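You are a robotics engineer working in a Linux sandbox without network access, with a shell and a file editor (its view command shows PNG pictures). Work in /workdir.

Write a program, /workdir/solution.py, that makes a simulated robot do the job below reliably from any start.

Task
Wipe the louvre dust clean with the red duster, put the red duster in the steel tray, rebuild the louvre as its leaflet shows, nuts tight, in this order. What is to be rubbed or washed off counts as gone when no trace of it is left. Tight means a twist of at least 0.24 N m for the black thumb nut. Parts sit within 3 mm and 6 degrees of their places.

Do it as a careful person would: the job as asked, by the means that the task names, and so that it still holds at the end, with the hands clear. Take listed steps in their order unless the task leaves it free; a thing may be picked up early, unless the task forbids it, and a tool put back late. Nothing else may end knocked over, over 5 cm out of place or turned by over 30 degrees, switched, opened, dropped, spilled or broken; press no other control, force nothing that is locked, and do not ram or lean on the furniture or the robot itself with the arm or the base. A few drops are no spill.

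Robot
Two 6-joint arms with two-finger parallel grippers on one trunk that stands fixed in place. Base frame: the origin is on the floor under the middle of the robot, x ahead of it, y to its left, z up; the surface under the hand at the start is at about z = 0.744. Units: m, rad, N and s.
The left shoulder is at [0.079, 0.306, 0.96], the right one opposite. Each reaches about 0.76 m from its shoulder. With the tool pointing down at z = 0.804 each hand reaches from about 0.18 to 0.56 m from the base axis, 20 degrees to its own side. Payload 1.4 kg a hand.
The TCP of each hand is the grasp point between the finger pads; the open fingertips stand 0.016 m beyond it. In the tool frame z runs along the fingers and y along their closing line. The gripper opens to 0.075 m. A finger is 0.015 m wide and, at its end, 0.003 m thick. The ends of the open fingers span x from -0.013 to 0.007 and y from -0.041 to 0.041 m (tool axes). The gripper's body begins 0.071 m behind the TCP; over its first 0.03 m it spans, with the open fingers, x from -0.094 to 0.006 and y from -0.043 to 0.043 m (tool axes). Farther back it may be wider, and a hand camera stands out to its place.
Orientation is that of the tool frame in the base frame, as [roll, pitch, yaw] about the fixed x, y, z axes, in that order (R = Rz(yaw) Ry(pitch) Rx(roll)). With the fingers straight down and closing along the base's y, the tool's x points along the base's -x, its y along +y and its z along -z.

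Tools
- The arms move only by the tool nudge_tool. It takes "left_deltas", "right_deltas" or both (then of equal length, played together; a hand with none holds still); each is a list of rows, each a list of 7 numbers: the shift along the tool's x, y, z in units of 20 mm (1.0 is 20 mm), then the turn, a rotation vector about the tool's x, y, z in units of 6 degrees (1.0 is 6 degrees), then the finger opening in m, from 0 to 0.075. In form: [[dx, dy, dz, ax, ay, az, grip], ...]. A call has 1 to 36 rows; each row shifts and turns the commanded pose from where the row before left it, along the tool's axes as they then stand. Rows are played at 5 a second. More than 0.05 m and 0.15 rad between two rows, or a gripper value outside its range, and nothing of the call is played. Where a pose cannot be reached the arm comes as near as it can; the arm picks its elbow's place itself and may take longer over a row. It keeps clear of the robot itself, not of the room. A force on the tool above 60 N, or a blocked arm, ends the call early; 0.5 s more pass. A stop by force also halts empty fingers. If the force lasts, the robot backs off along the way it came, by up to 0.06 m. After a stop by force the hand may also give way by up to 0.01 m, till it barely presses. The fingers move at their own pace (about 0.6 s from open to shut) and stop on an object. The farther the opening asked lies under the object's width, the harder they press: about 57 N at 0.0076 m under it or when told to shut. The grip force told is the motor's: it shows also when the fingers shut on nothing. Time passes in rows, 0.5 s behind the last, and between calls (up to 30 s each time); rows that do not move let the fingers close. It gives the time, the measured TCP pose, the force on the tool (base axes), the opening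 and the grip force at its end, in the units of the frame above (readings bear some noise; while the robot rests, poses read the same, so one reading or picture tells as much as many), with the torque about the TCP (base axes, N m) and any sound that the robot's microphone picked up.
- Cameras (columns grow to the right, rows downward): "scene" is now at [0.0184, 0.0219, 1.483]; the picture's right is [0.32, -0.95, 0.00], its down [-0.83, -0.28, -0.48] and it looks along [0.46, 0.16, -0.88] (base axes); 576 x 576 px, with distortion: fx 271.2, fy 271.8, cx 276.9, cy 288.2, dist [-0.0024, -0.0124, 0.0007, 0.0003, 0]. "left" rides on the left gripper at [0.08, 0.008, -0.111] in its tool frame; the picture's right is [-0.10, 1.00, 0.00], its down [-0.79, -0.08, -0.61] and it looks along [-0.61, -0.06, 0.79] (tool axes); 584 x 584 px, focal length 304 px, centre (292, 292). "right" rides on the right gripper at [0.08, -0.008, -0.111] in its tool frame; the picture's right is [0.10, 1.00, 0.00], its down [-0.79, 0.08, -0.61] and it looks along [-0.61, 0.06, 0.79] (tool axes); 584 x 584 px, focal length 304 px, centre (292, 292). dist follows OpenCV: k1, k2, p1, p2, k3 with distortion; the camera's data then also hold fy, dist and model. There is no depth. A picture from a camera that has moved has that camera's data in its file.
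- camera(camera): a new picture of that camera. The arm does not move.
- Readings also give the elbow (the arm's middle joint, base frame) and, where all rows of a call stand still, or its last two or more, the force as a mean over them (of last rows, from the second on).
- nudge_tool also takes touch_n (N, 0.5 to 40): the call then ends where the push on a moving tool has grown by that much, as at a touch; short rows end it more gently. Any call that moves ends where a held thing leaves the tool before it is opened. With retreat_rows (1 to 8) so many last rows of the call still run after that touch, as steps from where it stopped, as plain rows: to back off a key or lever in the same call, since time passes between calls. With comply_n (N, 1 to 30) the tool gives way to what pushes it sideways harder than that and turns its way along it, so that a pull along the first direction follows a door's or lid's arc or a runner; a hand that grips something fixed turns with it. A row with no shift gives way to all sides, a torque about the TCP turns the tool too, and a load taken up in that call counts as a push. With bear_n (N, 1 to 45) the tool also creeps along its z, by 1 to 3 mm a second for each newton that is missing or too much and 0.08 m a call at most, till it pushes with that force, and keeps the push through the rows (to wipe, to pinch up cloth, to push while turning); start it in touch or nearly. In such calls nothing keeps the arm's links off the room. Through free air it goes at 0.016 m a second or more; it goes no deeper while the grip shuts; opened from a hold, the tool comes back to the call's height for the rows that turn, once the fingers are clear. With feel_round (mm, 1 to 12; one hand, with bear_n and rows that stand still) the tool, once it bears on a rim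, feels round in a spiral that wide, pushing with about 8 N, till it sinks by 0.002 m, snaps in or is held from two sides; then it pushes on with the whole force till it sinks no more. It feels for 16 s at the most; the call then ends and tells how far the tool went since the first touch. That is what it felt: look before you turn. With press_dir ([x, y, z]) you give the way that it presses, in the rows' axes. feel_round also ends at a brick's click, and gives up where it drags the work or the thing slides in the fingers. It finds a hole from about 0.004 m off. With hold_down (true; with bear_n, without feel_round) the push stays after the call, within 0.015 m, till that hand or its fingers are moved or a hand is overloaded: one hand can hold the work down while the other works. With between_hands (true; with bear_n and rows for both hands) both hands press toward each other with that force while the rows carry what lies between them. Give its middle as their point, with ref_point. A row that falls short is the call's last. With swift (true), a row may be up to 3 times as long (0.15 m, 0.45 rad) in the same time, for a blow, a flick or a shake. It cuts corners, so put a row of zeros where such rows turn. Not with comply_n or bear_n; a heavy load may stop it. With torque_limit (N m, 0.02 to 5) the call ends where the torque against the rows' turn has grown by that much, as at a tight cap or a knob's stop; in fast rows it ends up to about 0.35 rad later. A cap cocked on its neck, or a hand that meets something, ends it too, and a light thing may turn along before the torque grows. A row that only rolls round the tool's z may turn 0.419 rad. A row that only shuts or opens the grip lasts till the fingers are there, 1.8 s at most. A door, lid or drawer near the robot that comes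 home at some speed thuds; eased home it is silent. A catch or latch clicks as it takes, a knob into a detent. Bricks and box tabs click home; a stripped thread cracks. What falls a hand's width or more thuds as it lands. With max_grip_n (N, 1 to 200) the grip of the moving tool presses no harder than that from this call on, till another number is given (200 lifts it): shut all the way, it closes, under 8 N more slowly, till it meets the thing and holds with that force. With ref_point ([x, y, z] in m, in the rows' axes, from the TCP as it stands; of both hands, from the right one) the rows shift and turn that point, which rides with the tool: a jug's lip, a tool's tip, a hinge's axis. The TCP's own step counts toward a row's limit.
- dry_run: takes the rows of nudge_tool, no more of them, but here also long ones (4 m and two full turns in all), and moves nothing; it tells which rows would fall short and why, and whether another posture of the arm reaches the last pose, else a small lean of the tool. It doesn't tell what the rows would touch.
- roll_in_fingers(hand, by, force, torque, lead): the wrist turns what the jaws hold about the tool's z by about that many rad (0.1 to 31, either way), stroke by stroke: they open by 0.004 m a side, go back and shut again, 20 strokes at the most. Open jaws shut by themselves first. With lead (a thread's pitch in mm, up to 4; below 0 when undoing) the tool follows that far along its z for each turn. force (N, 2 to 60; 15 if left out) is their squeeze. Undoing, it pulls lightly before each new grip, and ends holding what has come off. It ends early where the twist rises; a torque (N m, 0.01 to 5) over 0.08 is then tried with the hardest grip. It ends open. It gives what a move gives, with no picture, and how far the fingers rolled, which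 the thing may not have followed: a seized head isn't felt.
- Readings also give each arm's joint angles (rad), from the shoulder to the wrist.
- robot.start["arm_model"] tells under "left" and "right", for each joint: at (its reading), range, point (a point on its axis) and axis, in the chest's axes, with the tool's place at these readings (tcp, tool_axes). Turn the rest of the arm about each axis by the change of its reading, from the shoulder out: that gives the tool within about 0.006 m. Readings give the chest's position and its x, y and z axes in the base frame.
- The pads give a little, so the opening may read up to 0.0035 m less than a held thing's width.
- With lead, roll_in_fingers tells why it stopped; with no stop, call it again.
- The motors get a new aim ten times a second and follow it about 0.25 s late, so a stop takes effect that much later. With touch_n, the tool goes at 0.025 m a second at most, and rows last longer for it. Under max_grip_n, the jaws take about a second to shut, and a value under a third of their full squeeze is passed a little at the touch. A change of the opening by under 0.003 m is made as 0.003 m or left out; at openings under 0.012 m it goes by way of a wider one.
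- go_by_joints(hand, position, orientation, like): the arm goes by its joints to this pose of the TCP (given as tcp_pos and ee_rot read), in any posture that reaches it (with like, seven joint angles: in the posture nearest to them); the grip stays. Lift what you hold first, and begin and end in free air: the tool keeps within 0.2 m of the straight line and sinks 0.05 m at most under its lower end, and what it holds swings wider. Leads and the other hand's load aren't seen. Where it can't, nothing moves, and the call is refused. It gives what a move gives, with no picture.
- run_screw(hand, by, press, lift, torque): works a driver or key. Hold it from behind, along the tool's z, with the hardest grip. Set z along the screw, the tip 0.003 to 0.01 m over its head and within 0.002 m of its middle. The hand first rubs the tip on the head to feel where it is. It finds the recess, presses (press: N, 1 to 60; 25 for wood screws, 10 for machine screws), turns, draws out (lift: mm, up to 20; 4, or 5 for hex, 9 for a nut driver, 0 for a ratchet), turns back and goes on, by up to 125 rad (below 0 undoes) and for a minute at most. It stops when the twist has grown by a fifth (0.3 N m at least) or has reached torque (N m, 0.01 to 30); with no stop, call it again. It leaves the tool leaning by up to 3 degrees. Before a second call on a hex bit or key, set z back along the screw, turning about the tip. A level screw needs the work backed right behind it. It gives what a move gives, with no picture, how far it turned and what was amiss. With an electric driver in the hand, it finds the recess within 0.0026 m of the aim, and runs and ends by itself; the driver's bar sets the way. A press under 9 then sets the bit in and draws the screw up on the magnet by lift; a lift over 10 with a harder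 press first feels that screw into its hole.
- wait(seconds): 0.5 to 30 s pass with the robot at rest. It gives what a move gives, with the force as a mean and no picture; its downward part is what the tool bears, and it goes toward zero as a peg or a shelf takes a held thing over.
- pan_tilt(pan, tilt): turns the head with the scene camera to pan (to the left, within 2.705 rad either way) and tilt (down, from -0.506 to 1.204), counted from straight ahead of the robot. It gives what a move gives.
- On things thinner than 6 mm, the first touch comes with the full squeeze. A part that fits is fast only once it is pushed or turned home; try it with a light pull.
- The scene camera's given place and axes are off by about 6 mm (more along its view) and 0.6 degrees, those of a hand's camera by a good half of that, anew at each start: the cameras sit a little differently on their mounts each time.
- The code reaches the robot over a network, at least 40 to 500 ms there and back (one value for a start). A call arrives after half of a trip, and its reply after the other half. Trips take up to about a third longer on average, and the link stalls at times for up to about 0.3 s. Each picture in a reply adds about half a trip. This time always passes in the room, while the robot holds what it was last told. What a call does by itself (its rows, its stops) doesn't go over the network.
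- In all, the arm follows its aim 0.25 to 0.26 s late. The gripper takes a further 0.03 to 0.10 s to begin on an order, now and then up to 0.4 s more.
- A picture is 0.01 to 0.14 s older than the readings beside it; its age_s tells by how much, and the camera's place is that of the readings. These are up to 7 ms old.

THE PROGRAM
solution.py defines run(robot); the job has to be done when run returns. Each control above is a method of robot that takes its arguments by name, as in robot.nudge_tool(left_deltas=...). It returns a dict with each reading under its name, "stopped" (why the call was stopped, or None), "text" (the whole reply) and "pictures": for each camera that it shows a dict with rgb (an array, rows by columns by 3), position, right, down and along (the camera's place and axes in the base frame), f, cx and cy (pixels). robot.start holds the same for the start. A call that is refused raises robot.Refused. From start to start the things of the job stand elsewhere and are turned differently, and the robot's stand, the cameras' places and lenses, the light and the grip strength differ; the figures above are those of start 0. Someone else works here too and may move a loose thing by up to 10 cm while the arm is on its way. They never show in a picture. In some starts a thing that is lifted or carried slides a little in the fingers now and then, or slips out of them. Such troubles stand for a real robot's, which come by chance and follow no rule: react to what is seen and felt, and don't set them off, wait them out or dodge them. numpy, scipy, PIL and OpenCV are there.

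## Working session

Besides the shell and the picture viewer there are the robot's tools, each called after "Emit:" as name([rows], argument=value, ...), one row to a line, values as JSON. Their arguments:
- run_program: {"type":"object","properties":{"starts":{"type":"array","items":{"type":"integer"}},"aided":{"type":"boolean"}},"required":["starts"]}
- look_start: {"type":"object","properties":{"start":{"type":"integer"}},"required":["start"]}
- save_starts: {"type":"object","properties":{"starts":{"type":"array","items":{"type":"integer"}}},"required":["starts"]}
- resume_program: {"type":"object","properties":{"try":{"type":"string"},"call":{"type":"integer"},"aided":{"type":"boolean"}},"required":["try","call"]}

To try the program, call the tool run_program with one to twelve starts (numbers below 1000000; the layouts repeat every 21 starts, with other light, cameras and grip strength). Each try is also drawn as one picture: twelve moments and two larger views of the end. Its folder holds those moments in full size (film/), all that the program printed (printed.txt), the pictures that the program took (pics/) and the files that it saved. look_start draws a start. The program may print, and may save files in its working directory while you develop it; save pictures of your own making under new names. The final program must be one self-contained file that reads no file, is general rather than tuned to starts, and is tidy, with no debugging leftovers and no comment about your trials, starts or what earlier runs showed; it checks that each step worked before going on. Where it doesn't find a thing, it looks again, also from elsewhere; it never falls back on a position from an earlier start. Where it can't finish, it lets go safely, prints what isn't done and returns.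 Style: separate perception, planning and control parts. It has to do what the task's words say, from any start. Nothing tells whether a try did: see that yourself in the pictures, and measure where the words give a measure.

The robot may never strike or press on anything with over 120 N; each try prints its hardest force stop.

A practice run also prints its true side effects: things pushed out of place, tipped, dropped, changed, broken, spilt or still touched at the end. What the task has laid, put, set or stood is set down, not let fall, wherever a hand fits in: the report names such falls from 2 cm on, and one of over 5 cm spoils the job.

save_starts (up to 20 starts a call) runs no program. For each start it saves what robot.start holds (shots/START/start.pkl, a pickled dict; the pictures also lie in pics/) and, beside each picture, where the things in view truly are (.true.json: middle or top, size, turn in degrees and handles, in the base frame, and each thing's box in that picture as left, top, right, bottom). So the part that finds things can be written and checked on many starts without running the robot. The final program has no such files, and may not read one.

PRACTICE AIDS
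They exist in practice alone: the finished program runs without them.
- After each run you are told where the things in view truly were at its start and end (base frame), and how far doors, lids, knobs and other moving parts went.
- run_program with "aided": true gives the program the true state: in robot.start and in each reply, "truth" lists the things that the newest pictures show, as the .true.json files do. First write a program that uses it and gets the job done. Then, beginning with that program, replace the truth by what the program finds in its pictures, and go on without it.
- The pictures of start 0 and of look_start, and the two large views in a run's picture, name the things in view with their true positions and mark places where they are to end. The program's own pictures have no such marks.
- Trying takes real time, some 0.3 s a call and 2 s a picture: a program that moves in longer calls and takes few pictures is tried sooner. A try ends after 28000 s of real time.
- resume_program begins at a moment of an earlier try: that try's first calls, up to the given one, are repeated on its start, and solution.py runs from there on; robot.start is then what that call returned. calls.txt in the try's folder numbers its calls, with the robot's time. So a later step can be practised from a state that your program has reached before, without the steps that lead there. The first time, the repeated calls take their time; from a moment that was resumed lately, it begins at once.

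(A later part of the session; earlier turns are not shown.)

View /workdir/v/a.png

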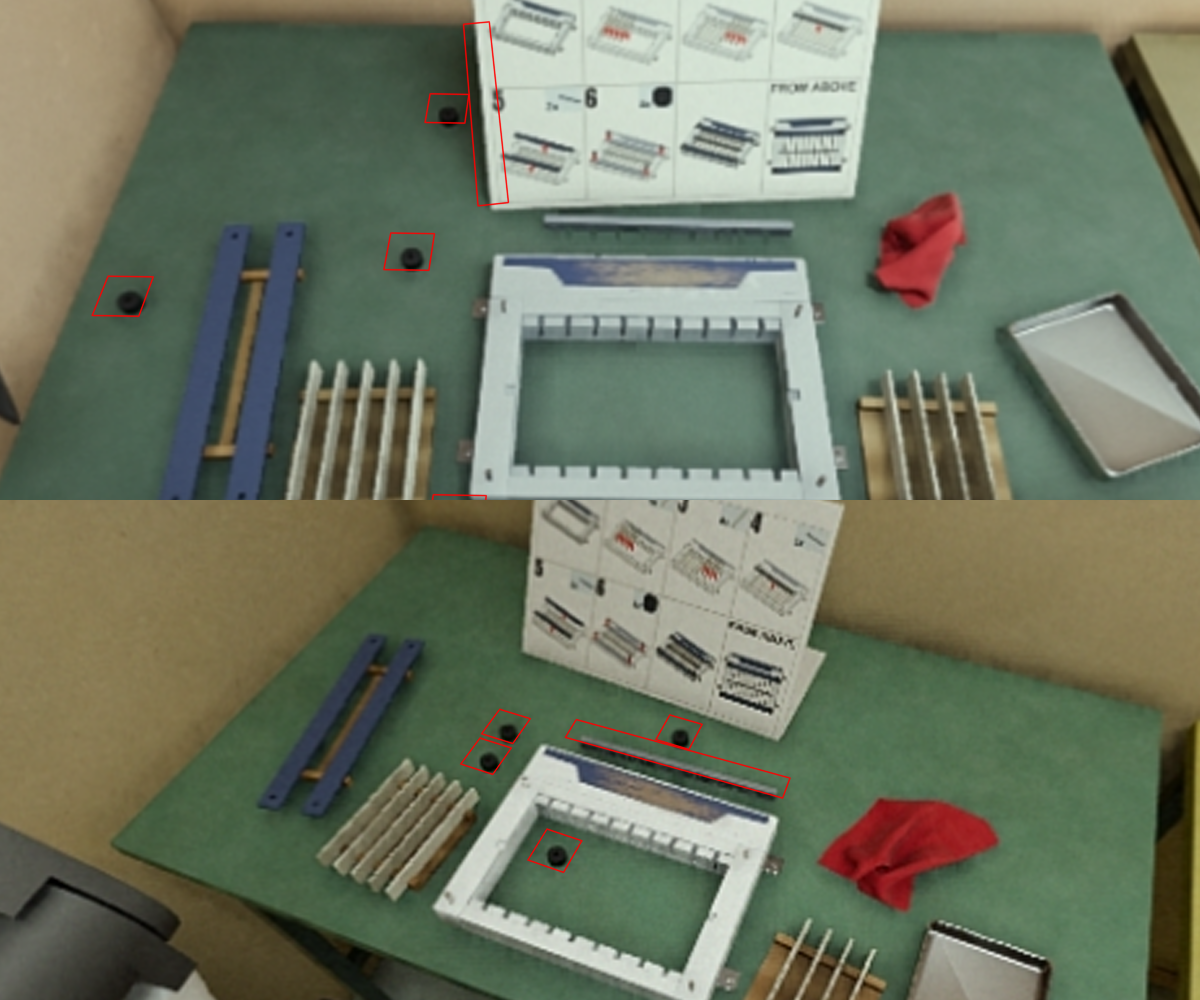

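```bash
cd /workdir/dev && cat t10.py && python - <<'E'
from dv import *
class R: Refused=Exception
for i in range(20):
    s=shot(i);r=R();r.start=s;c=Workplace(r);p=c.scene_picture(s)
    c.take_stock(p,[DUSTER,TRAY,STRIP,VANE,NUT])
    F=inv(true_frame(s['truth']))
    print(i,'roots',[(place_of(a.calibration.root)[:2]*1000).round().astype(int).tolist() for a in c.arms],[(*(place_of(t.place)[:2]*1000).round().astype(int).tolist(),round(float(min(norm((place_of(t.place)-place_of(a.calibration.root))[:2]) for a in c.arms)),2)) for t in c.room.all_of(NUT)],'bar',[((apply(F,[t['centre']])[0,:2]*1000).round().astype(int).tolist(),round(wrap(t['yaw']+yaw_of(F)/DEG-90,180))) for t in s['truth'] if t['name']=='tie bar'])
E
```

```text
from dv import *
class R: Refused=Exception
CO={VANE:(255,0,0),BAR:(255,255,0),STRIP:(255,128,0),NUT:(0,255,255),TRAY:(255,0,255),DUSTER:(0,0,255)}
ims=[]
for i in eval(sys.argv[1]):
    s=shot(i);r=R();r.start=s;c=Workplace(r);p=c.scene_picture(s);t0=time.time()
    c.take_stock(p,[DUSTER,TRAY,STRIP,VANE,BAR,NUT]);print(i,round(time.time()-t0,1),[len(c.room.all_of(P)) for P in(DUSTER,TRAY,STRIP,VANE,BAR,NUT)],end=' | ')
    o=canvas(p,2,True)
    for t in c.room.things: wires(o,p,[apply(t.place,np.array(e)) for e in t.part.rim],CO[t.part],2)
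    V=TopView(p,TABLE,(-0.17,0.38,-0.63,0.63),0.002);ims.append(label(p.read(o,(V.pixels+.5)*2-.5)[::-1,::-1].copy(),i))
sheet(ims,'a',3,1)
0 roots [[-333, 16], [-269, -581]] [(22, 76, 0.36), (251, 6, 0.58), (120, 230, 0.5), (174, 233, 0.55)] bar [([206, -7], 2)]
1 roots [[-349, 46], [-469, -542]] [(-19, -26, 0.34), (9, 47, 0.36), (254, 39, 0.6)] bar [([203, -2], -3)]
2 roots [[-344, 45], [-232, -544]] [(219, 223, 0.59), (112, 502, 0.65), (-66, 520, 0.55), (-59, 570, 0.6)] bar [([225, -17], 26)]
3 roots [[-356, 36], [-243, -554]] [(5, 41, 0.36), (-15, -13, 0.34), (180, 286, 0.59), (235, 355, 0.67)] bar [([200, -61], -8)]
4 roots [[-469, 345], [-351, -243]] [(-117, -240, 0.23), (-107, 174, 0.4), (181, 176, 0.67), (139, 569, 0.65)] bar [([211, -62], 14)]
5 roots [[-255, -3], [-401, -585]] [(-1, 26, 0.26), (40, -41, 0.3), (195, 190, 0.49), (163, 287, 0.51)] bar [([262, -60], -2)]
6 roots [[-399, 355], [-325, -241]] [(-29, 60, 0.42), (-63, 436, 0.35), (18, 9, 0.42), (256, 34, 0.64)] bar [([194, -8], -6)]
7 roots [[-207, 312], [-343, -273]] [(-3, 3, 0.37), (192, 151, 0.43), (204, -104, 0.57)] bar [([258, 33], -7)]
8 roots [[-375, 35], [-239, -549]] [(-31, -28, 0.35), (16, 54, 0.39)] bar [([239, -31], -15)]
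9 roots [[-274, 9], [-336, -588]] [(18, -102, 0.31), (181, 267, 0.52), (119, 260, 0.47), (185, 194, 0.5)] bar [([235, -18], -18)]
10 roots [[-379, 30], [-238, -553]] [(12, 19, 0.39), (-51, -23, 0.33), (111, 222, 0.53)] bar [([221, 81], 1)]
11 roots [[-324, 33], [-277, -565]] [(-11, 13, 0.31), (207, 94, 0.53), (74, 510, 0.62), (186, 185, 0.53)] bar [([260, 124], -4)]
12 roots [[-348, 312], [-463, -277]] [(-29, 54, 0.41), (-4, -31, 0.49), (236, -112, 0.72), (-66, 293, 0.28)] bar [([234, 79], 15)]
13 roots [[-343, 359], [-257, -235]] [(-123, 175, 0.29), (167, 259, 0.52), (106, 549, 0.49)] bar [([222, -23], 0)]
14 roots [[-319, -15], [-358, -614]] [(-10, -56, 0.31), (-5, 81, 0.33), (253, -53, 0.57)] bar [([193, -51], -3)]
15 roots [[-257, 327], [-351, -265]] [(7, 64, 0.37)] bar [([237, -51], -6)]
16 roots [[-322, 54], [-287, -545]] [(-8, 16, 0.32), (242, 182, 0.58), (202, 122, 0.53), (-32, 121, 0.3)] bar [([257, -45], -1)]
17 roots [[-370, 347], [-357, -253]] [(-18, 66, 0.45), (-42, 358, 0.33)] bar [([188, -74], 0)]
18 roots [[-196, 320], [-320, -267]] [(-39, 28, 0.33), (-35, 80, 0.29), (-92, -318, 0.23), (-95, -257, 0.23)] bar [([222, -32], 18)]
19 roots [[-278, 48], [-308, -551]] [(-9, 2, 0.27), (2, 74, 0.28), (-116, -260, 0.35), (243, 257, 0.56)] bar [([211, -58], -5)]
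```

```bash
cd /workdir/dev && python - <<'E'
from dv import *
class R: Refused=Exception
s=shot(13);r=R();r.start=s;c=Workplace(r);p=c.scene_picture(s)
o=canvas(p,1.3);dots(o,p,np.array([[.379,.242,-.023]]),(255,0,0),1.3,30)
ims=[o]
for h in('left',):
    q=Picture(s['pictures'][h]);q.camera=c.base@q.told;o=canvas(q,1.3);dots(o,q,np.array([[.379,.242,-.023]]),(255,0,0),1.3,30);ims.append(o[:749,:749])
sheet(ims,'a',2)
E
```

```text
(no output)
```

View /workdir/v/a.png

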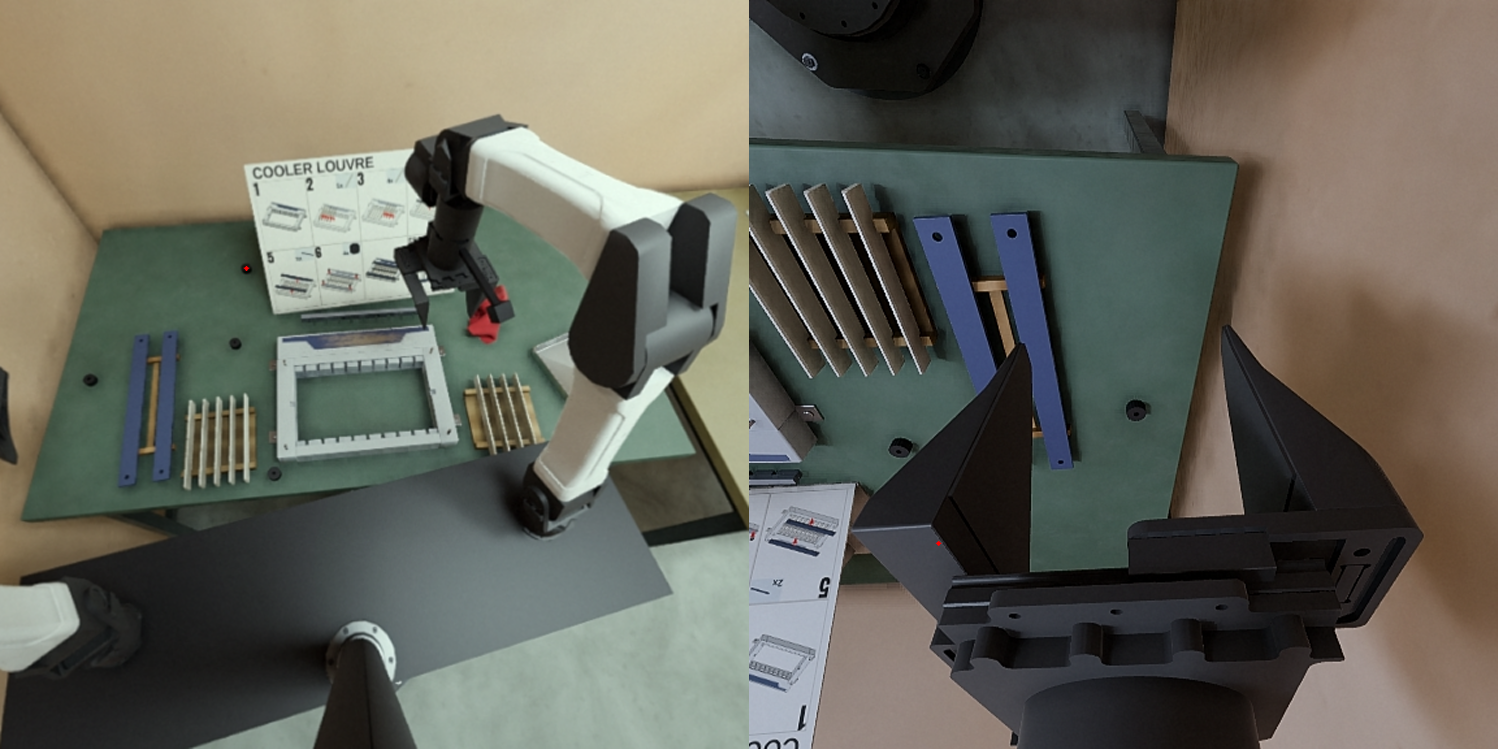

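```bash
cd /workdir && mkdir -p keep && cp -r runs/017_start0 runs/017_start13 keep/ && ./sp 017_start13 62,85,154,133 4 7 245,130,305,215 nofit; cd dev; python - <<'E'
from dv import *
ims=[]
for run,n,cr in(('017_start0',29,(330,120,530,220)),('017_start0',31,(40,150,240,250))):
    r=[r for r in data(run)['pics'] if r['n']==n][0];p=getpic(run,r);p.raw=p.raw*1.6;ims.append(canvas(p,4)[cr[1]*4:cr[3]*4,cr[0]*4:cr[2]*4])
sheet(ims,'b',2)
E
```

```text
(no output)
```

View /workdir/v/a.png

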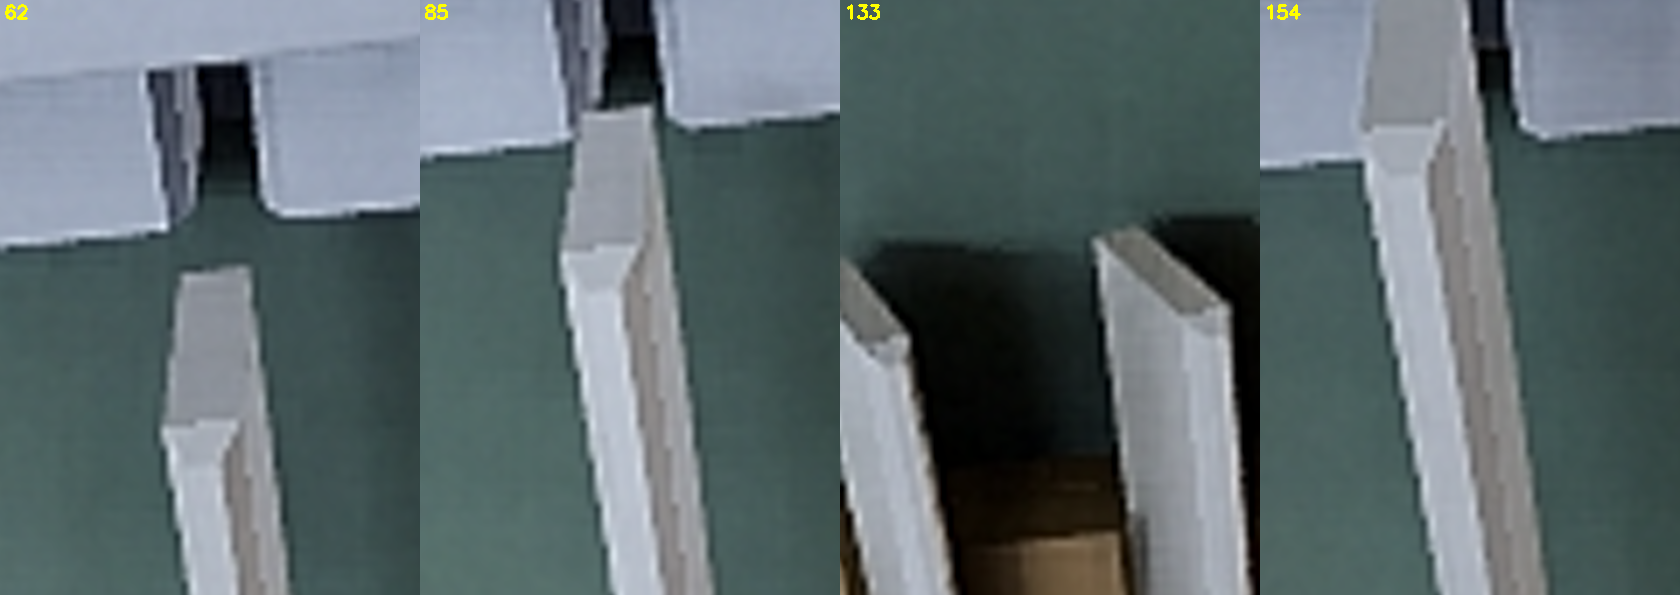

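View /workdir/v/b.png

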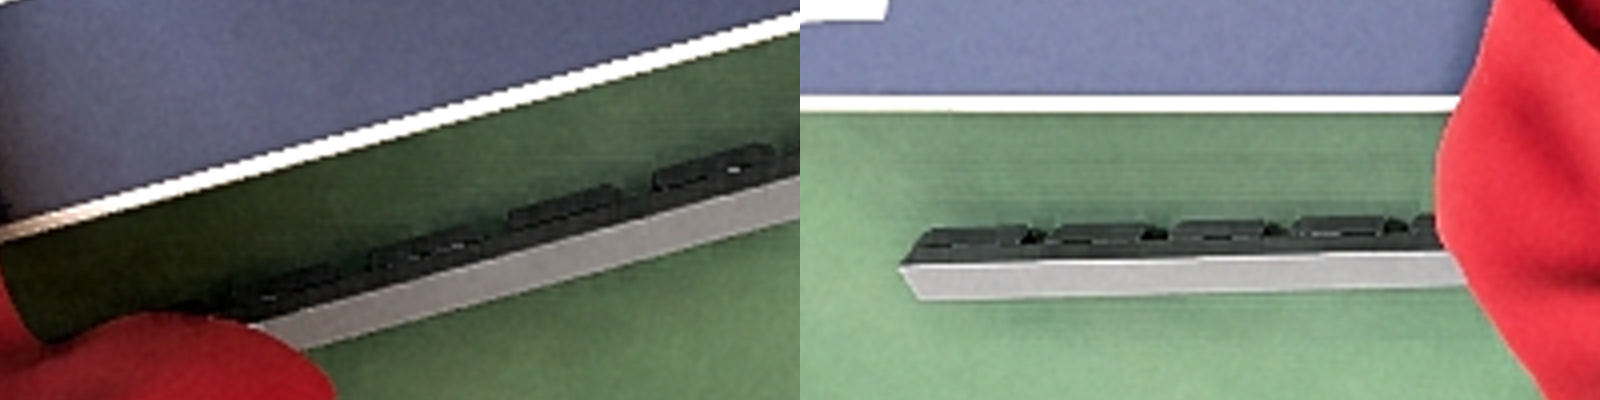

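```bash
cd /workdir && python - <<'E'
import sys;sys.path.insert(0,'dev')
from ed import *
sub('20',('''            if self.creases or not shown[i]:''','''            if (self.creases and i % 2 == 0) or not shown[i]:'''),
('the creases between its top and its sides','the creases between its top and its long sides'),
('along_edges(edges, 4 * MM, 4)','along_edges(edges, 4 * MM, 6)'))
sub('30',('''    def refine(self, pivot, radii):''','''    def slide(self, reach):
        """Moves a long shape along itself to where its ends stand out most, which its long edges cannot tell."""
        picture, ends = self.picture, np.abs(self.tangents[:, 0]) < 0.9
        pivots = self.pivot @ pose(np.outer(span(reach, 0.4 * MM), [1, 0, 0]))
        world = apply(pivots, self.points[ends])
        normals = picture.normals(world, self.tangents[ends] @ self.pivot[:3, :3].T)
        across = picture.project(world)[:, :, None] + normals[:, :, None] * np.array([1, 2.2, -1, -2.2])[:, None]
        rises = np.max([picture.read(picture.tone(tone), across) @ [1, 1, -1, -1] for tone in self.tones], 0)
        bare = picture.read(picture.colour("table").astype(np.float32), across) @ [-1, -1, 1, 1]
        scores = ((np.tanh(rises / 120) + bare / 2) * picture.shows(world)).sum(1)
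        self.start = self.start @ pose([place_of(inv(self.start) @ pivots[scores.argmax()])[0], 0, 0])
        _, self.pivot, self.matched, self.seen, self.information = self.refine(pivots[scores.argmax()], (2.5, 2.5))
        return self

    def refine(self, pivot, radii):'''))
sub('50',('''step, border, yaws):''','''step, border, yaws, lean=0.1):'''),
('self.step, self.yaws = step * MM, yaws * DEG','self.step, self.yaws, self.lean = step * MM, yaws * DEG, lean'),
('doubt = spread((0.1, 0.1, 1.2)','doubt = spread((self.lean, 0.1, 1.2)'),
('''        found = []
        for fit in sorted(''','''        fits, found = [fit if self.part is NUT else fit.slide(0.02) for fit in fits if fit.share > 0.3], []
        for fit in sorted('''),
('yaws=span(30, 1.5))','yaws=span(30, 1.5), lean=6)'))
E
cat > dev/t12.py <<'E'
"""t12.py run n,n part : rerun the search for a part on a run's pictures"""
from dv import *
A=sys.argv;ims=[];sc=1.3
for run,ns in zip(A[2::2],A[3::2]):
  for r in data(run)['pics']:
    if r['n'] in eval(f'[{ns}]'):
        p=getpic(run,r);S=SEARCHES[eval(A[1])];t0=time.time();c=place_of(r['tool']) if r['tool'] is not None else np.array([.1,0,0]);R=.16 if r['tool'] is not None else .6
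        fs=S.fits(p.without(FRAME_BLOCKS),np.array([c[0]-R,c[0]+R,c[1]-R,c[1]+R]));o=canvas(p,sc)
        print(r['n'],round(time.time()-t0,1),[((place_of(f.place)*1000).round(1).tolist(),round(f.motion[0]/DEG),f.matched,f.seen) for f in fs])
        for f in fs: show_fit(o,f,sc=sc)
        ims.append(label(o[:int(380*sc),int(100*sc):int(480*sc)].copy(),r['n']))
sheet(ims,'a',3)
E
cd dev; python t12.py VANE 017_start0 59,134,136 017_start13 54,133,202
```

```text
59 1.3 [([-11.3, 298.7, -3.5], 0, 145, 150), ([-13.5, 272.6, -3.5], 0, 135, 150), ([-8.9, 324.5, -3.6], 2, 133, 150), ([-16.0, 245.8, -3.3], 1, 101, 148), ([-18.4, 220.2, -2.5], 0, 39, 75)]
134 1.3 [([-14.0, 208.9, -2.6], -12, 130, 150), ([-18.4, 235.1, -3.7], 15, 109, 150), ([-10.5, 311.6, -2.5], 19, 74, 75)]
136 1.3 [([-15.1, 234.9, -2.8], 5, 106, 150), ([-13.7, 208.8, -2.6], -8, 101, 144), ([-10.3, 311.7, -2.5], 21, 88, 96)]
54 1.3 [([-53.8, 329.8, -3.2], 1, 119, 150), ([-52.9, 304.0, -3.1], 0, 105, 150), ([-51.7, 276.8, -3.1], 1, 105, 150), ([-50.7, 250.5, -3.0], 1, 97, 150), ([-51.0, 225.6, -2.7], -3, 52, 90)]
133 1.0 [([-57.4, 243.3, -2.1], -1, 90, 150), ([-49.3, 272.2, -2.6], -1, 90, 108)]
202 1.4 [([-54.2, -230.0, -2.4], 2, 148, 150), ([-55.1, -255.9, -2.4], 1, 132, 150), ([-55.7, -281.7, -2.7], -7, 110, 150), ([-56.5, -307.5, -2.6], -2, 85, 128), ([-34.3, -324.9, -2.4], 22, 57, 92), ([10.1, -385.8, -2.5], -11, 56, 92)]
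```

View /workdir/v/a.png

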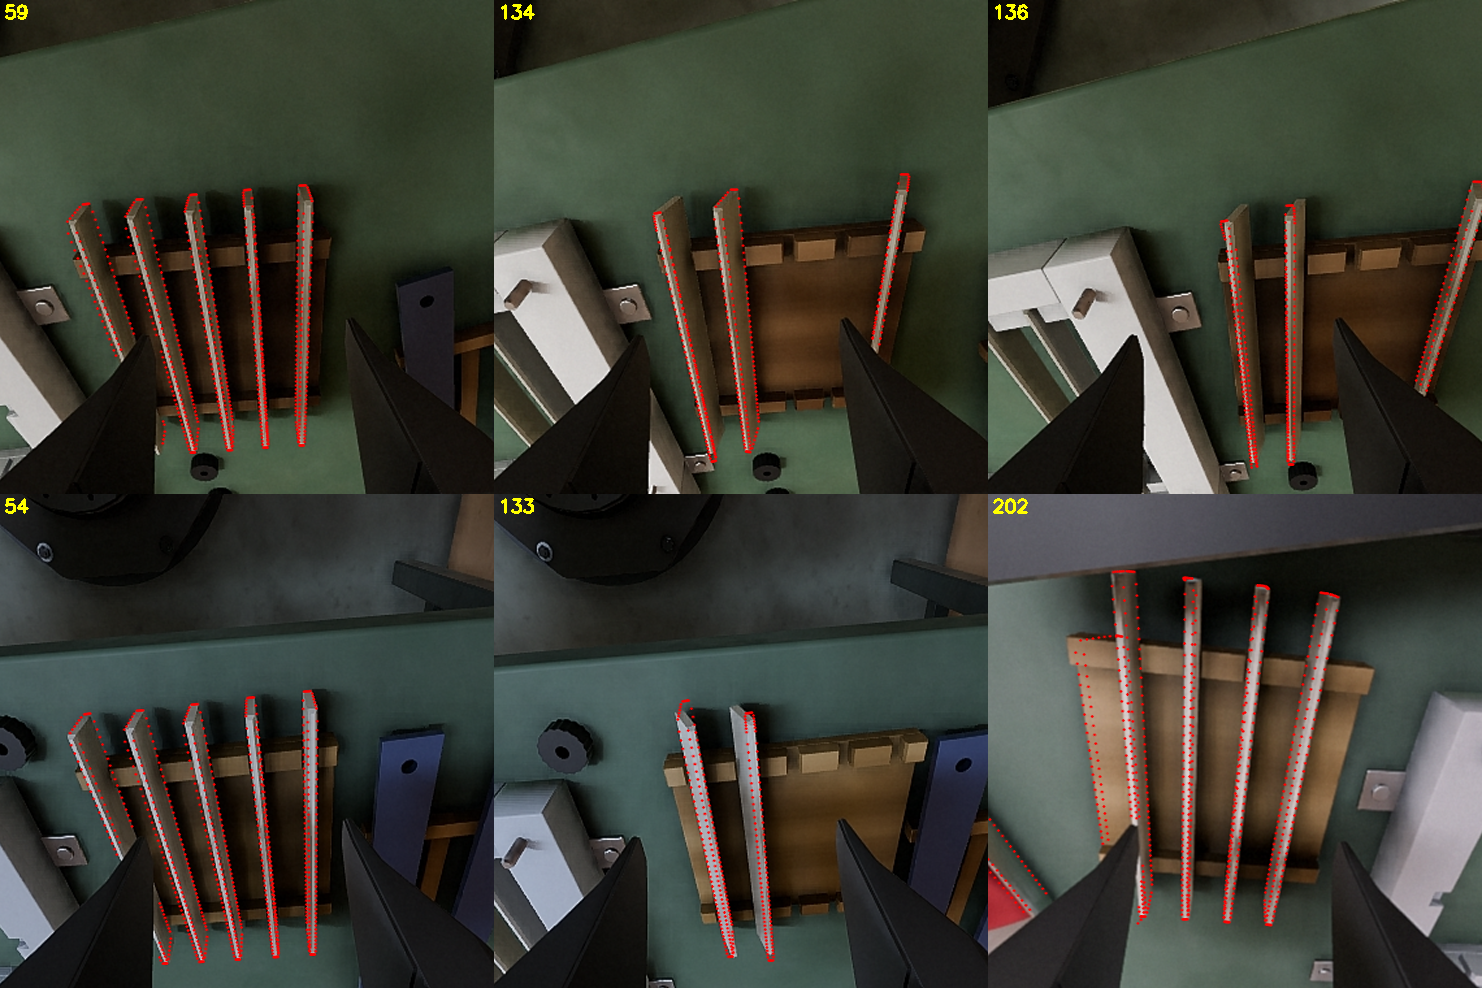

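```bash
cd /workdir && python - <<'E'
import sys;sys.path.insert(0,'dev')
from ed import *
cut('30','    def slide(self, reach):','    def refine(','')
sub('30',('''    "green over red":''','''    "off table": lambda r, g, b: -60 * soft(np.log((g + 6) / (np.maximum(r, b) + 6)), 0.0, 0.1),
    "green over red":'''),
('''def spread(turn, shift):''','''def by_ends(picture, part, place, tones, reach, leans=(0,)):
    """Slides a long part along itself, and leans it, to where its ends stand out most. Also tells how much, up to 1."""
    results = []
    for lean in leans:
        places = place @ pose(np.outer(span(reach, 0.4 * MM), [1, 0, 0]), rot_about(0, lean * DEG))
        points, tangents = along_edges(part.edges(apply(inv(places[len(places) // 2]), [picture.eye])[0]), 4 * MM, 6)
        ends = np.abs(points[:, 0]) > part.size[0] / 2 - 0.014
        world = apply(places, points[ends])
        normals, seen = picture.normals(world, tangents[ends] @ places[0, :3, :3].T), picture.shows(world)
        across = picture.project(world)[:, :, None] + normals[:, :, None] * np.array([1, 2.2, -1, -2.2])[:, None]
        rises = np.mean([np.tanh(picture.read(picture.tone(tone), across) @ [1, 1, -1, -1] / 70) for tone in tones], 0)
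        scores = (rises * seen).sum(1) / max(seen.sum(1).max(), 10)
        results.append((places[(scores - 1e-3 * np.abs(span(1, 0.4 * MM / reach))).argmax()], scores.max()))
    return max(results, key=lambda result: result[1])


def spread(turn, shift):'''))
cut('20','''    def outline(self, eye):
        """The block's silhouette''','''        for hole in self.holes:''','''    def edges(self, eye, creases=False):
        """The block's silhouette, and if asked for, the creases between its top and its long sides."""
        down = -self.size[2] * UP
        shown = [np.cross(b - a, UP) @ (eye - a) > 0 for a, b in self.rim]
        edges = []
        for i, (a, b) in enumerate(self.rim):
            if (creases and i % 2 == 0) or not shown[i]:
                edges.append((a, b))
            if shown[i]:
                edges.append((a + down, b + down))
            if shown[i] != shown[i - 1]:
                edges.append((a, a + down) if shown[i] else (a + down, a))
        return edges

    def outline(self, eye):
        outlines = [along_edges(self.edges(eye, self.creases), 4 * MM, 6)]
''')
sub('50',('yaws, lean=0.1):','yaws, leans=(0,)):'),('self.yaws, self.lean = step * MM, yaws * DEG, lean','self.yaws, self.leans = step * MM, yaws * DEG, leans'),('lean=6)','leans=(0, -20, 20))'),
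('yaws=np.arange(0, 180, 2)','yaws=90 + span(60, 2)'))
cut('50','    def fits(self, picture, area):','        for fit in sorted(','''    def fit(self, picture, place):
        """The part fitted near a rough place. In a close view a long part has to show an end."""
        fit = Fit(picture, self.part, place, spread((0.1, 0.1, 1.2), (2 + 25 * self.part.size[0], 2 + self.step / MM / 2, 1)))
        if self.part is NUT or fit.share < 0.25 or norm(picture.eye - place_of(place)) > 0.5:
            return fit
        place, plainness = by_ends(picture, self.part, fit.place, self.part.tones + ["off table"], 0.03, self.leans)
        return Fit(picture, self.part, place, spread((len(self.leans) / 2, 0.1, 0.4), (0.5, 0.7, 0.7))) if plainness > 0.25 else None

    def fits(self, picture, area):
        """All such parts within an area, the plainest first."""
        fits, found = filter(None, (self.fit(picture, place) for place in self.rough_places(picture, area))), []
''')
sub('dev/t12.py',('round(f.motion[0]/DEG)','round(np.arcsin(f.place[2,1])/DEG)'),('A=sys.argv;','''import lib
_b=lib.by_ends
def be(*a,**k):
    r=_b(*a,**k);print(' ends',(place_of(r[0])[:2]*1000).round(),round(r[1],2),end='');return r
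lib.by_ends=be
A=sys.argv;'''),("print(r['n']","print('\\n',r['n']"))
E
cd dev; python t12.py VANE 017_start0 94,134,136 017_start13 102,133,202
```

```text
 ends [-16. 245.] 0.76 ends [-14. 271.] 0.79 ends [-19. 219.] 0.59 ends [ -9. 324.] 0.66 ends [ -9. 329.] 0.28 ends [-169.  286.] 0.56 ends [-171.  259.] 0.38 ends [ 23. 345.] 0.27
 94 1.5 [([-13.6, 271.3, -3.9], 0, 138, 150), ([-16.3, 245.0, -2.8], 1, 108, 150), ([-8.9, 323.4, -3.7], 3, 98, 104), ([-18.8, 218.7, -2.9], 1, 89, 145)]
 ends [-22. 210.] 0.47 ends [-19. 233.] 0.59 ends [-10. 312.] 0.77 ends [ 37. 111.] 0.29 ends [-163.  328.] 0.42 ends [ 21. 322.] 0.4 ends [-152.  224.] 0.39 ends [-167.  251.] 0.3 ends [66. 98.] 0.27
 134 1.4 [([-22.0, 209.3, -3.3], 15, 104, 150), ([-18.5, 233.4, -2.7], 20, 95, 150), ([-10.4, 311.6, -2.5], 20, 56, 57)]
 ends [-10. 312.] 0.67 ends [-22. 208.] 0.57 ends [-19. 235.] 0.64 ends [ 38. 111.] 0.27 ends [28. 79.] 0.17 ends [-164.  326.] 0.42 ends [-175.  231.] 0.33
 136 1.4 [([-18.4, 235.1, -3.2], 18, 104, 150), ([-21.3, 207.7, -2.8], 20, 95, 150), ([-10.4, 311.7, -2.4], 21, 87, 96)]
 ends [-56. 238.] 0.57 ends [-58. 262.] 0.47 ends [-55. 290.] 0.62 ends [-176.  287.] 0.29
 102 1.2 [([-54.6, 290.4, -3.1], -16, 134, 150), ([-56.1, 238.5, -1.8], -17, 126, 150), ([-58.0, 261.1, -1.9], 1, 88, 150)]
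 ends [-58. 243.] 0.42 ends [-56. 272.] 0.62 ends [ 15. 110.] 0.28 ends [-204.  238.] 0.4 ends [ 56. 122.] 0.22 ends [-207.  267.] 0.28
 133 1.1 [([-56.2, 272.0, -2.7], -16, 134, 150), ([-58.3, 243.2, -2.2], -1, 91, 150)]
 ends [ -54. -230.] 0.82 ends [ -55. -256.] 0.85 ends [ -56. -282.] 0.8 ends [ -57. -308.] 0.52 ends [   6. -386.] 0.12 ends [-203. -250.] 0.44 ends [-203. -224.] 0.38 ends [-201. -276.] 0.35 ends [   1. -183.] 0.48 ends [-202. -303.] 0.3 ends [ -32. -325.] 0.3 ends [-182. -261.] 0.36
 202 1.6 [([-54.2, -230.0, -2.5], 2, 148, 150), ([-55.1, -255.9, -2.4], 1, 128, 150), ([-55.9, -281.7, -2.5], 0, 107, 150), ([-56.6, -308.8, -2.6], 1, 86, 123)]
```

View /workdir/v/a.png

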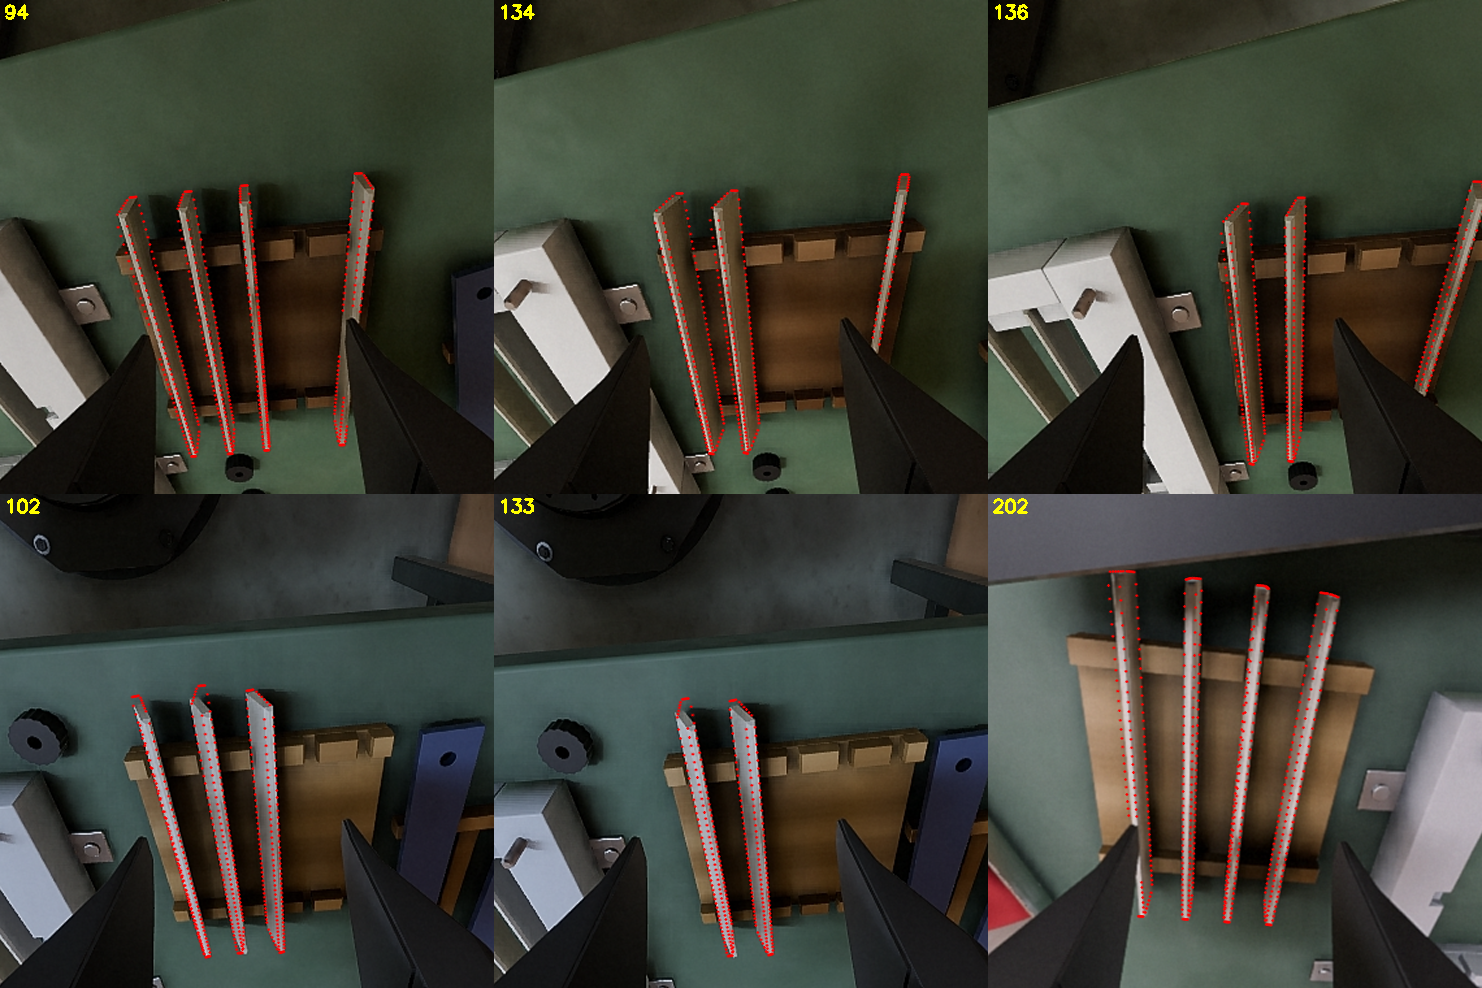

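```bash
cd /workdir && python - <<'E'
import sys;sys.path.insert(0,'dev')
from ed import *
cut('30','def by_ends(','def spread(','''def by_ends(picture, part, place, tones, reach):
    """Slides a long part along itself to where its ends stand out most. Also tells how much they do, up to 1."""
    shifts = span(reach, 0.4 * MM)
    places = place @ pose(np.outer(shifts, [1, 0, 0]))
    points, tangents = along_edges(part.edges(apply(inv(place), [picture.eye])[0]), 4 * MM, 6)
    ends = np.abs(points[:, 0]) > part.size[0] / 2 - 0.006
    world = apply(places, points[ends])
    normals, seen = picture.normals(world, tangents[ends] @ place[:3, :3].T), picture.shows(world)
    across = picture.project(world)[:, :, None] + normals[:, :, None] * np.array([1, 2.2, -1, -2.2])[:, None]
    rises = np.mean([np.tanh(picture.read(picture.tone(tone), across) @ [1, 1, -1, -1] / 70) for tone in tones], 0)
    scores = (rises * seen).sum(1) / max(seen.sum(1).max(), 10)
    return places[(scores - np.abs(shifts)).argmax()], scores.max()


''')
cut('50','        place, plainness = by_ends(','    def fits(self','''        results = []
        for lean in self.leans:
            doubt = spread((len(self.leans) / 2, 0.1, 0.5), (0.5, 1.5, 0.7))
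            place = Fit(picture, self.part, fit.place @ pose(rotation=rot_about(0, lean * DEG)), doubt).place
            place, plainness = by_ends(picture, self.part, place, self.part.tones + ["off table"], 0.03)
            results.append((Fit(picture, self.part, place, doubt / 4), plainness))
        fit, plainness = max(results, key=lambda result: result[0].share + result[1])
        return fit if plainness > 0.25 else None

''')
sub('50',('leans=(0, -20, 20)','leans=(0, -18, 18)'),
('''    """A part, where it was last seen, and how much of it showed."""

    def __init__(self, part, place, sight=1.0):
        self.part, self.place, self.sight, self.fitted = part, place, sight, False''','''    """A part and where it was last seen."""

    def __init__(self, part, place):
        self.part, self.place, self.fitted = part, place, False'''),
('''    return [Thing(part, flat_pose(*place_of(fit.place), yaw_of(fit.place)), fit.seen / fit.total)
            for fit in SEARCHES[part].fits(picture, area)]''','''    return [Thing(part, upright(part, fit.place)) for fit in SEARCHES[part].fits(picture, area)]'''),
('''def things_in(''','''def upright(part, place):
    """The pose that a leaning part takes when it is set upright."""
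    foot = apply(place, [-0.7 * part.size[2] * UP])[0]
    return flat_pose(foot[0], foot[1], place[2, 3], yaw_of(place))


def things_in('''))
sub('80',('''            found = [new for new in things_in(view, part, area)
                     if not any(new.is_same_as(old) and new.sight < min(0.7, old.sight) for old in known)]
''','''            found = things_in(view, part, area)
'''))
sub('65',('Grip(VANE, (28, 15, 0), 16, 15, 30)','Grip(VANE, (28, 15, 0), 16, 18, 30)'))
cut('85','''        self.workplace.travel(arm, raised(tool, max(height''','''        if fit.share > 0.5:
            self.in_hand''','''        seat = SEATS[part]
        tool = shifted(tool, seat.shown_at * self.grasp.goal[:3, 0])
        self.workplace.travel(arm, raised(tool, max(height + 0.02, 0.045)), apply(self.in_hand, part.skin()))
        arm.glide(raised(tool, height), step=0.008)
        picture = self.workplace.picture(arm)
        place = arm.tool @ self.in_hand
        if part is not NUT:
            place, _ = by_ends(picture, part, place, seat.tones, 0.02)
        fit = Fit(picture, part, place, spread((0.3, 0.7, 0.1), (2.5 if part is NUT else 1, 0.4, 0.7)), tones=seat.tones)
''')
sub('85',('leads_with=0, pitch=0):','leads_with=0, pitch=0, shown_at=0):'),('self.clear, self.entry, self.rest = clear * MM, entry * MM, rest * MM','self.clear, self.entry, self.rest, self.shown_at = np.array([clear, entry, rest, shown_at]) * MM'),
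('["light", "yellow"], clear=26, entry=22)','["light", "yellow"], clear=26, entry=22, shown_at=15)'))
sub('70',('''        self.aim, self.grip = self.reading, Hand.OPEN
''','''        self.aim, self.grip, self.anchored = self.reading, Hand.OPEN, False
'''),
('''        self.stopped = reply["stopped"]
''','''        self.angles, self.stopped = value("joint angles"), reply["stopped"]
'''),
('''    def play(self, joints''','''    def anchor(self):
        """Rows count from the commanded pose, which no reading tells. This sets it to where the tool stands."""
        self.aim, self.anchored = self.reading, True
        orientation = Rotation.from_matrix(self.aim[:3, :3]).as_euler("xyz")
        self.take(self.robot.go_by_joints(hand=self.name, position=place_of(self.aim).tolist(),
                                          orientation=orientation.tolist(), like=list(self.angles)))

    def play(self, joints'''),
('''        grips = np.broadcast_to(self.grip''','''        if not self.anchored:
            self.anchor()
        grips = np.broadcast_to(self.grip'''))
sub('90',('''key=lambda thing: -thing.place[1, 3])[:2]''','''key=lambda thing: -thing.place[1, 3])[:1]'''))
sub('dev/log.py',('''            _N[0]+=1;s.note(r);s.last=r
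''','''            _N[0]+=1;s.note(r);s.watch(r);s.last=r
'''),('''    def __getattr__(s,n):''','''    def watch(s,r):
        c=_CELL[0];old=s.__dict__.setdefault('seen',[])
        for t in r.get('truth',[]):
            if not c or t['name'] in('red duster','louvre dust'): continue
            p=apply(c.base,[t.get('centre') or t['top']])[0];same=[o for o in old if o[0]==t['name'] and norm(o[1]-p)<0.013]
            o=min(same,key=lambda o:norm(o[1]-p)) if same else None
            if o is None: old.append([t['name'],p])
            elif norm(o[1]-p)>0.002:
                if p[2]<-0.008 and o[1][2]<-0.008: LOG('  MOVED',t['name'].split()[-1],(o[1]*1000).round()[:2],'by',((p-o[1])*1000).round(),t.get('tilt'))
                o[1]=p
    def __getattr__(s,n):'''))
sub('dev/job.py',("_TW=[]","""wrap_method(Arm,'settle',lambda a,r,T,*x:'VERB' in globals() and LOG('  settle q',((a.q-a.calibration.joints(T))*1000).round(),'aim',((a.aimed_joints-a.calibration.joints(T))*1000).round(),'lag',(a.lag*1000).round()))
_TW=[]"""))
E
cd dev; python t12.py VANE 017_start0 94,134,136 017_start13 102,133,202 | grep -v ends; cd ..; python dev/build.py log.py job.py "VERB=1" "STEPS=lambda s:s[:1]+s[4:7]"
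```

```text
 94 2.4 [([-13.6, 271.3, -3.9], -1, 137, 150), ([-16.3, 245.0, -2.8], 1, 104, 150), ([-9.0, 323.3, -3.8], 3, 98, 104), ([-18.7, 218.6, -3.1], 1, 89, 145)]
 134 2.5 [([-20.1, 209.2, -3.9], -13, 134, 150), ([-18.6, 235.2, -2.4], 15, 101, 150), ([-10.5, 311.6, -2.3], 19, 74, 75)]
 136 2.2 [([-18.2, 235.1, -3.0], 17, 106, 150), ([-21.4, 209.5, -2.4], 16, 104, 150), ([-10.4, 311.7, -2.4], 21, 87, 96)]
 102 1.8 [([-53.7, 264.7, -2.3], -17, 137, 150), ([-54.4, 290.3, -2.9], -16, 132, 150), ([-52.8, 238.5, -1.7], -17, 120, 150)]
 133 1.7 [([-54.3, 272.1, -2.6], -16, 134, 150), ([-53.8, 246.4, -2.9], -18, 114, 150)]
 202 3.1 [([-54.3, -230.0, -2.4], 2, 148, 150), ([-55.3, -256.0, -2.3], 1, 140, 150), ([-55.9, -281.7, -2.5], 0, 107, 150), ([-56.5, -307.6, -2.7], -1, 84, 125)]
```

Emit:
run_program(starts=[0], aided=true)

```text
start 0: the program ran to its end; ended at 469 s after 252 calls; force stops 0; side effects: louvre vane2 is still touched; picture: runs/018_start0/film.png
truly, at the start (base frame, m): red duster middle [0.542, -0.106, 0.755], its own corners [[0.494, 0.003, 0.748], [0.482, -0.106, 0.744], [0.627, -0.159, 0.745], [0.552, -0.115, 0.749]], 45% lying open; louvre dust middle [0.522, 0.227, 0.78], turned -97.0 degrees; steel tray top [0.347, -0.193, 0.748], turned -98.0 degrees; washed vane middle [0.418, 0.567, 0.765], turned -102.0 degrees; washed vane middle [0.413, 0.541, 0.765], turned -102.0 degrees; washed vane middle [0.408, 0.516, 0.765], turned -102.0 degrees; washed vane middle [0.402, 0.49, 0.765], turned -102.0 degrees; washed vane middle [0.397, 0.465, 0.765], turned -102.0 degrees; washed vane middle [0.319, 0.019, 0.765], turned -104.0 degrees; washed vane middle [0.313, -0.006, 0.765], turned -104.0 degrees; washed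 vane middle [0.307, -0.032, 0.765], turned -104.0 degrees; washed vane middle [0.3, -0.057, 0.765], turned -104.0 degrees; tie bar middle [0.592, 0.211, 0.752], turned -95.0 degrees; trim strip middle [0.558, 0.709, 0.759], turned 4.0 degrees; trim strip middle [0.562, 0.649, 0.759], turned 4.0 degrees; black thumb nut middle [0.422, 0.317, 0.75], turned 9.0 degrees
truly, at the end (base frame, m): red duster middle [0.542, -0.106, 0.755], its own corners [[0.494, 0.003, 0.748], [0.482, -0.106, 0.744], [0.627, -0.159, 0.745], [0.552, -0.115, 0.749]], 45% lying open; louvre dust middle [0.522, 0.227, 0.78], turned -97.0 degrees; steel tray top [0.347, -0.193, 0.748], turned -98.0 degrees; washed vane middle [0.403, 0.354, 0.767], turned -97.0 degrees; washed vane middle [0.4, 0.327, 0.769], turned -97.0 degrees; washed vane middle [0.066, 0.563, 0.976], turned -2.0 degrees; washed vane middle [0.401, 0.483, 0.764], turned -102.0 degrees; washed vane middle [0.395, 0.457, 0.764], turned -102.0 degrees; washed vane middle [0.319, 0.019, 0.765], turned -104.0 degrees; washed vane middle [0.313, -0.006, 0.765], turned -104.0 degrees; washed vane middle [0.307, -0.032, 0.765], turned -104.0 degrees; washed vane middle [0.3, -0.057, 0.765], turned -104.0 degrees; tie bar middle [0.592, 0.211, 0.752], turned -95.0 degrees; trim strip middle [0.558, 0.709, 0.759], turned 4.0 degrees; trim strip middle [0.562, 0.649, 0.759], turned 4.0 degrees; black thumb nut middle [0.422, 0.317, 0.75], turned 9.0 degrees
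Not done, as the vane does not go into its seat: fitting vane 3.
```

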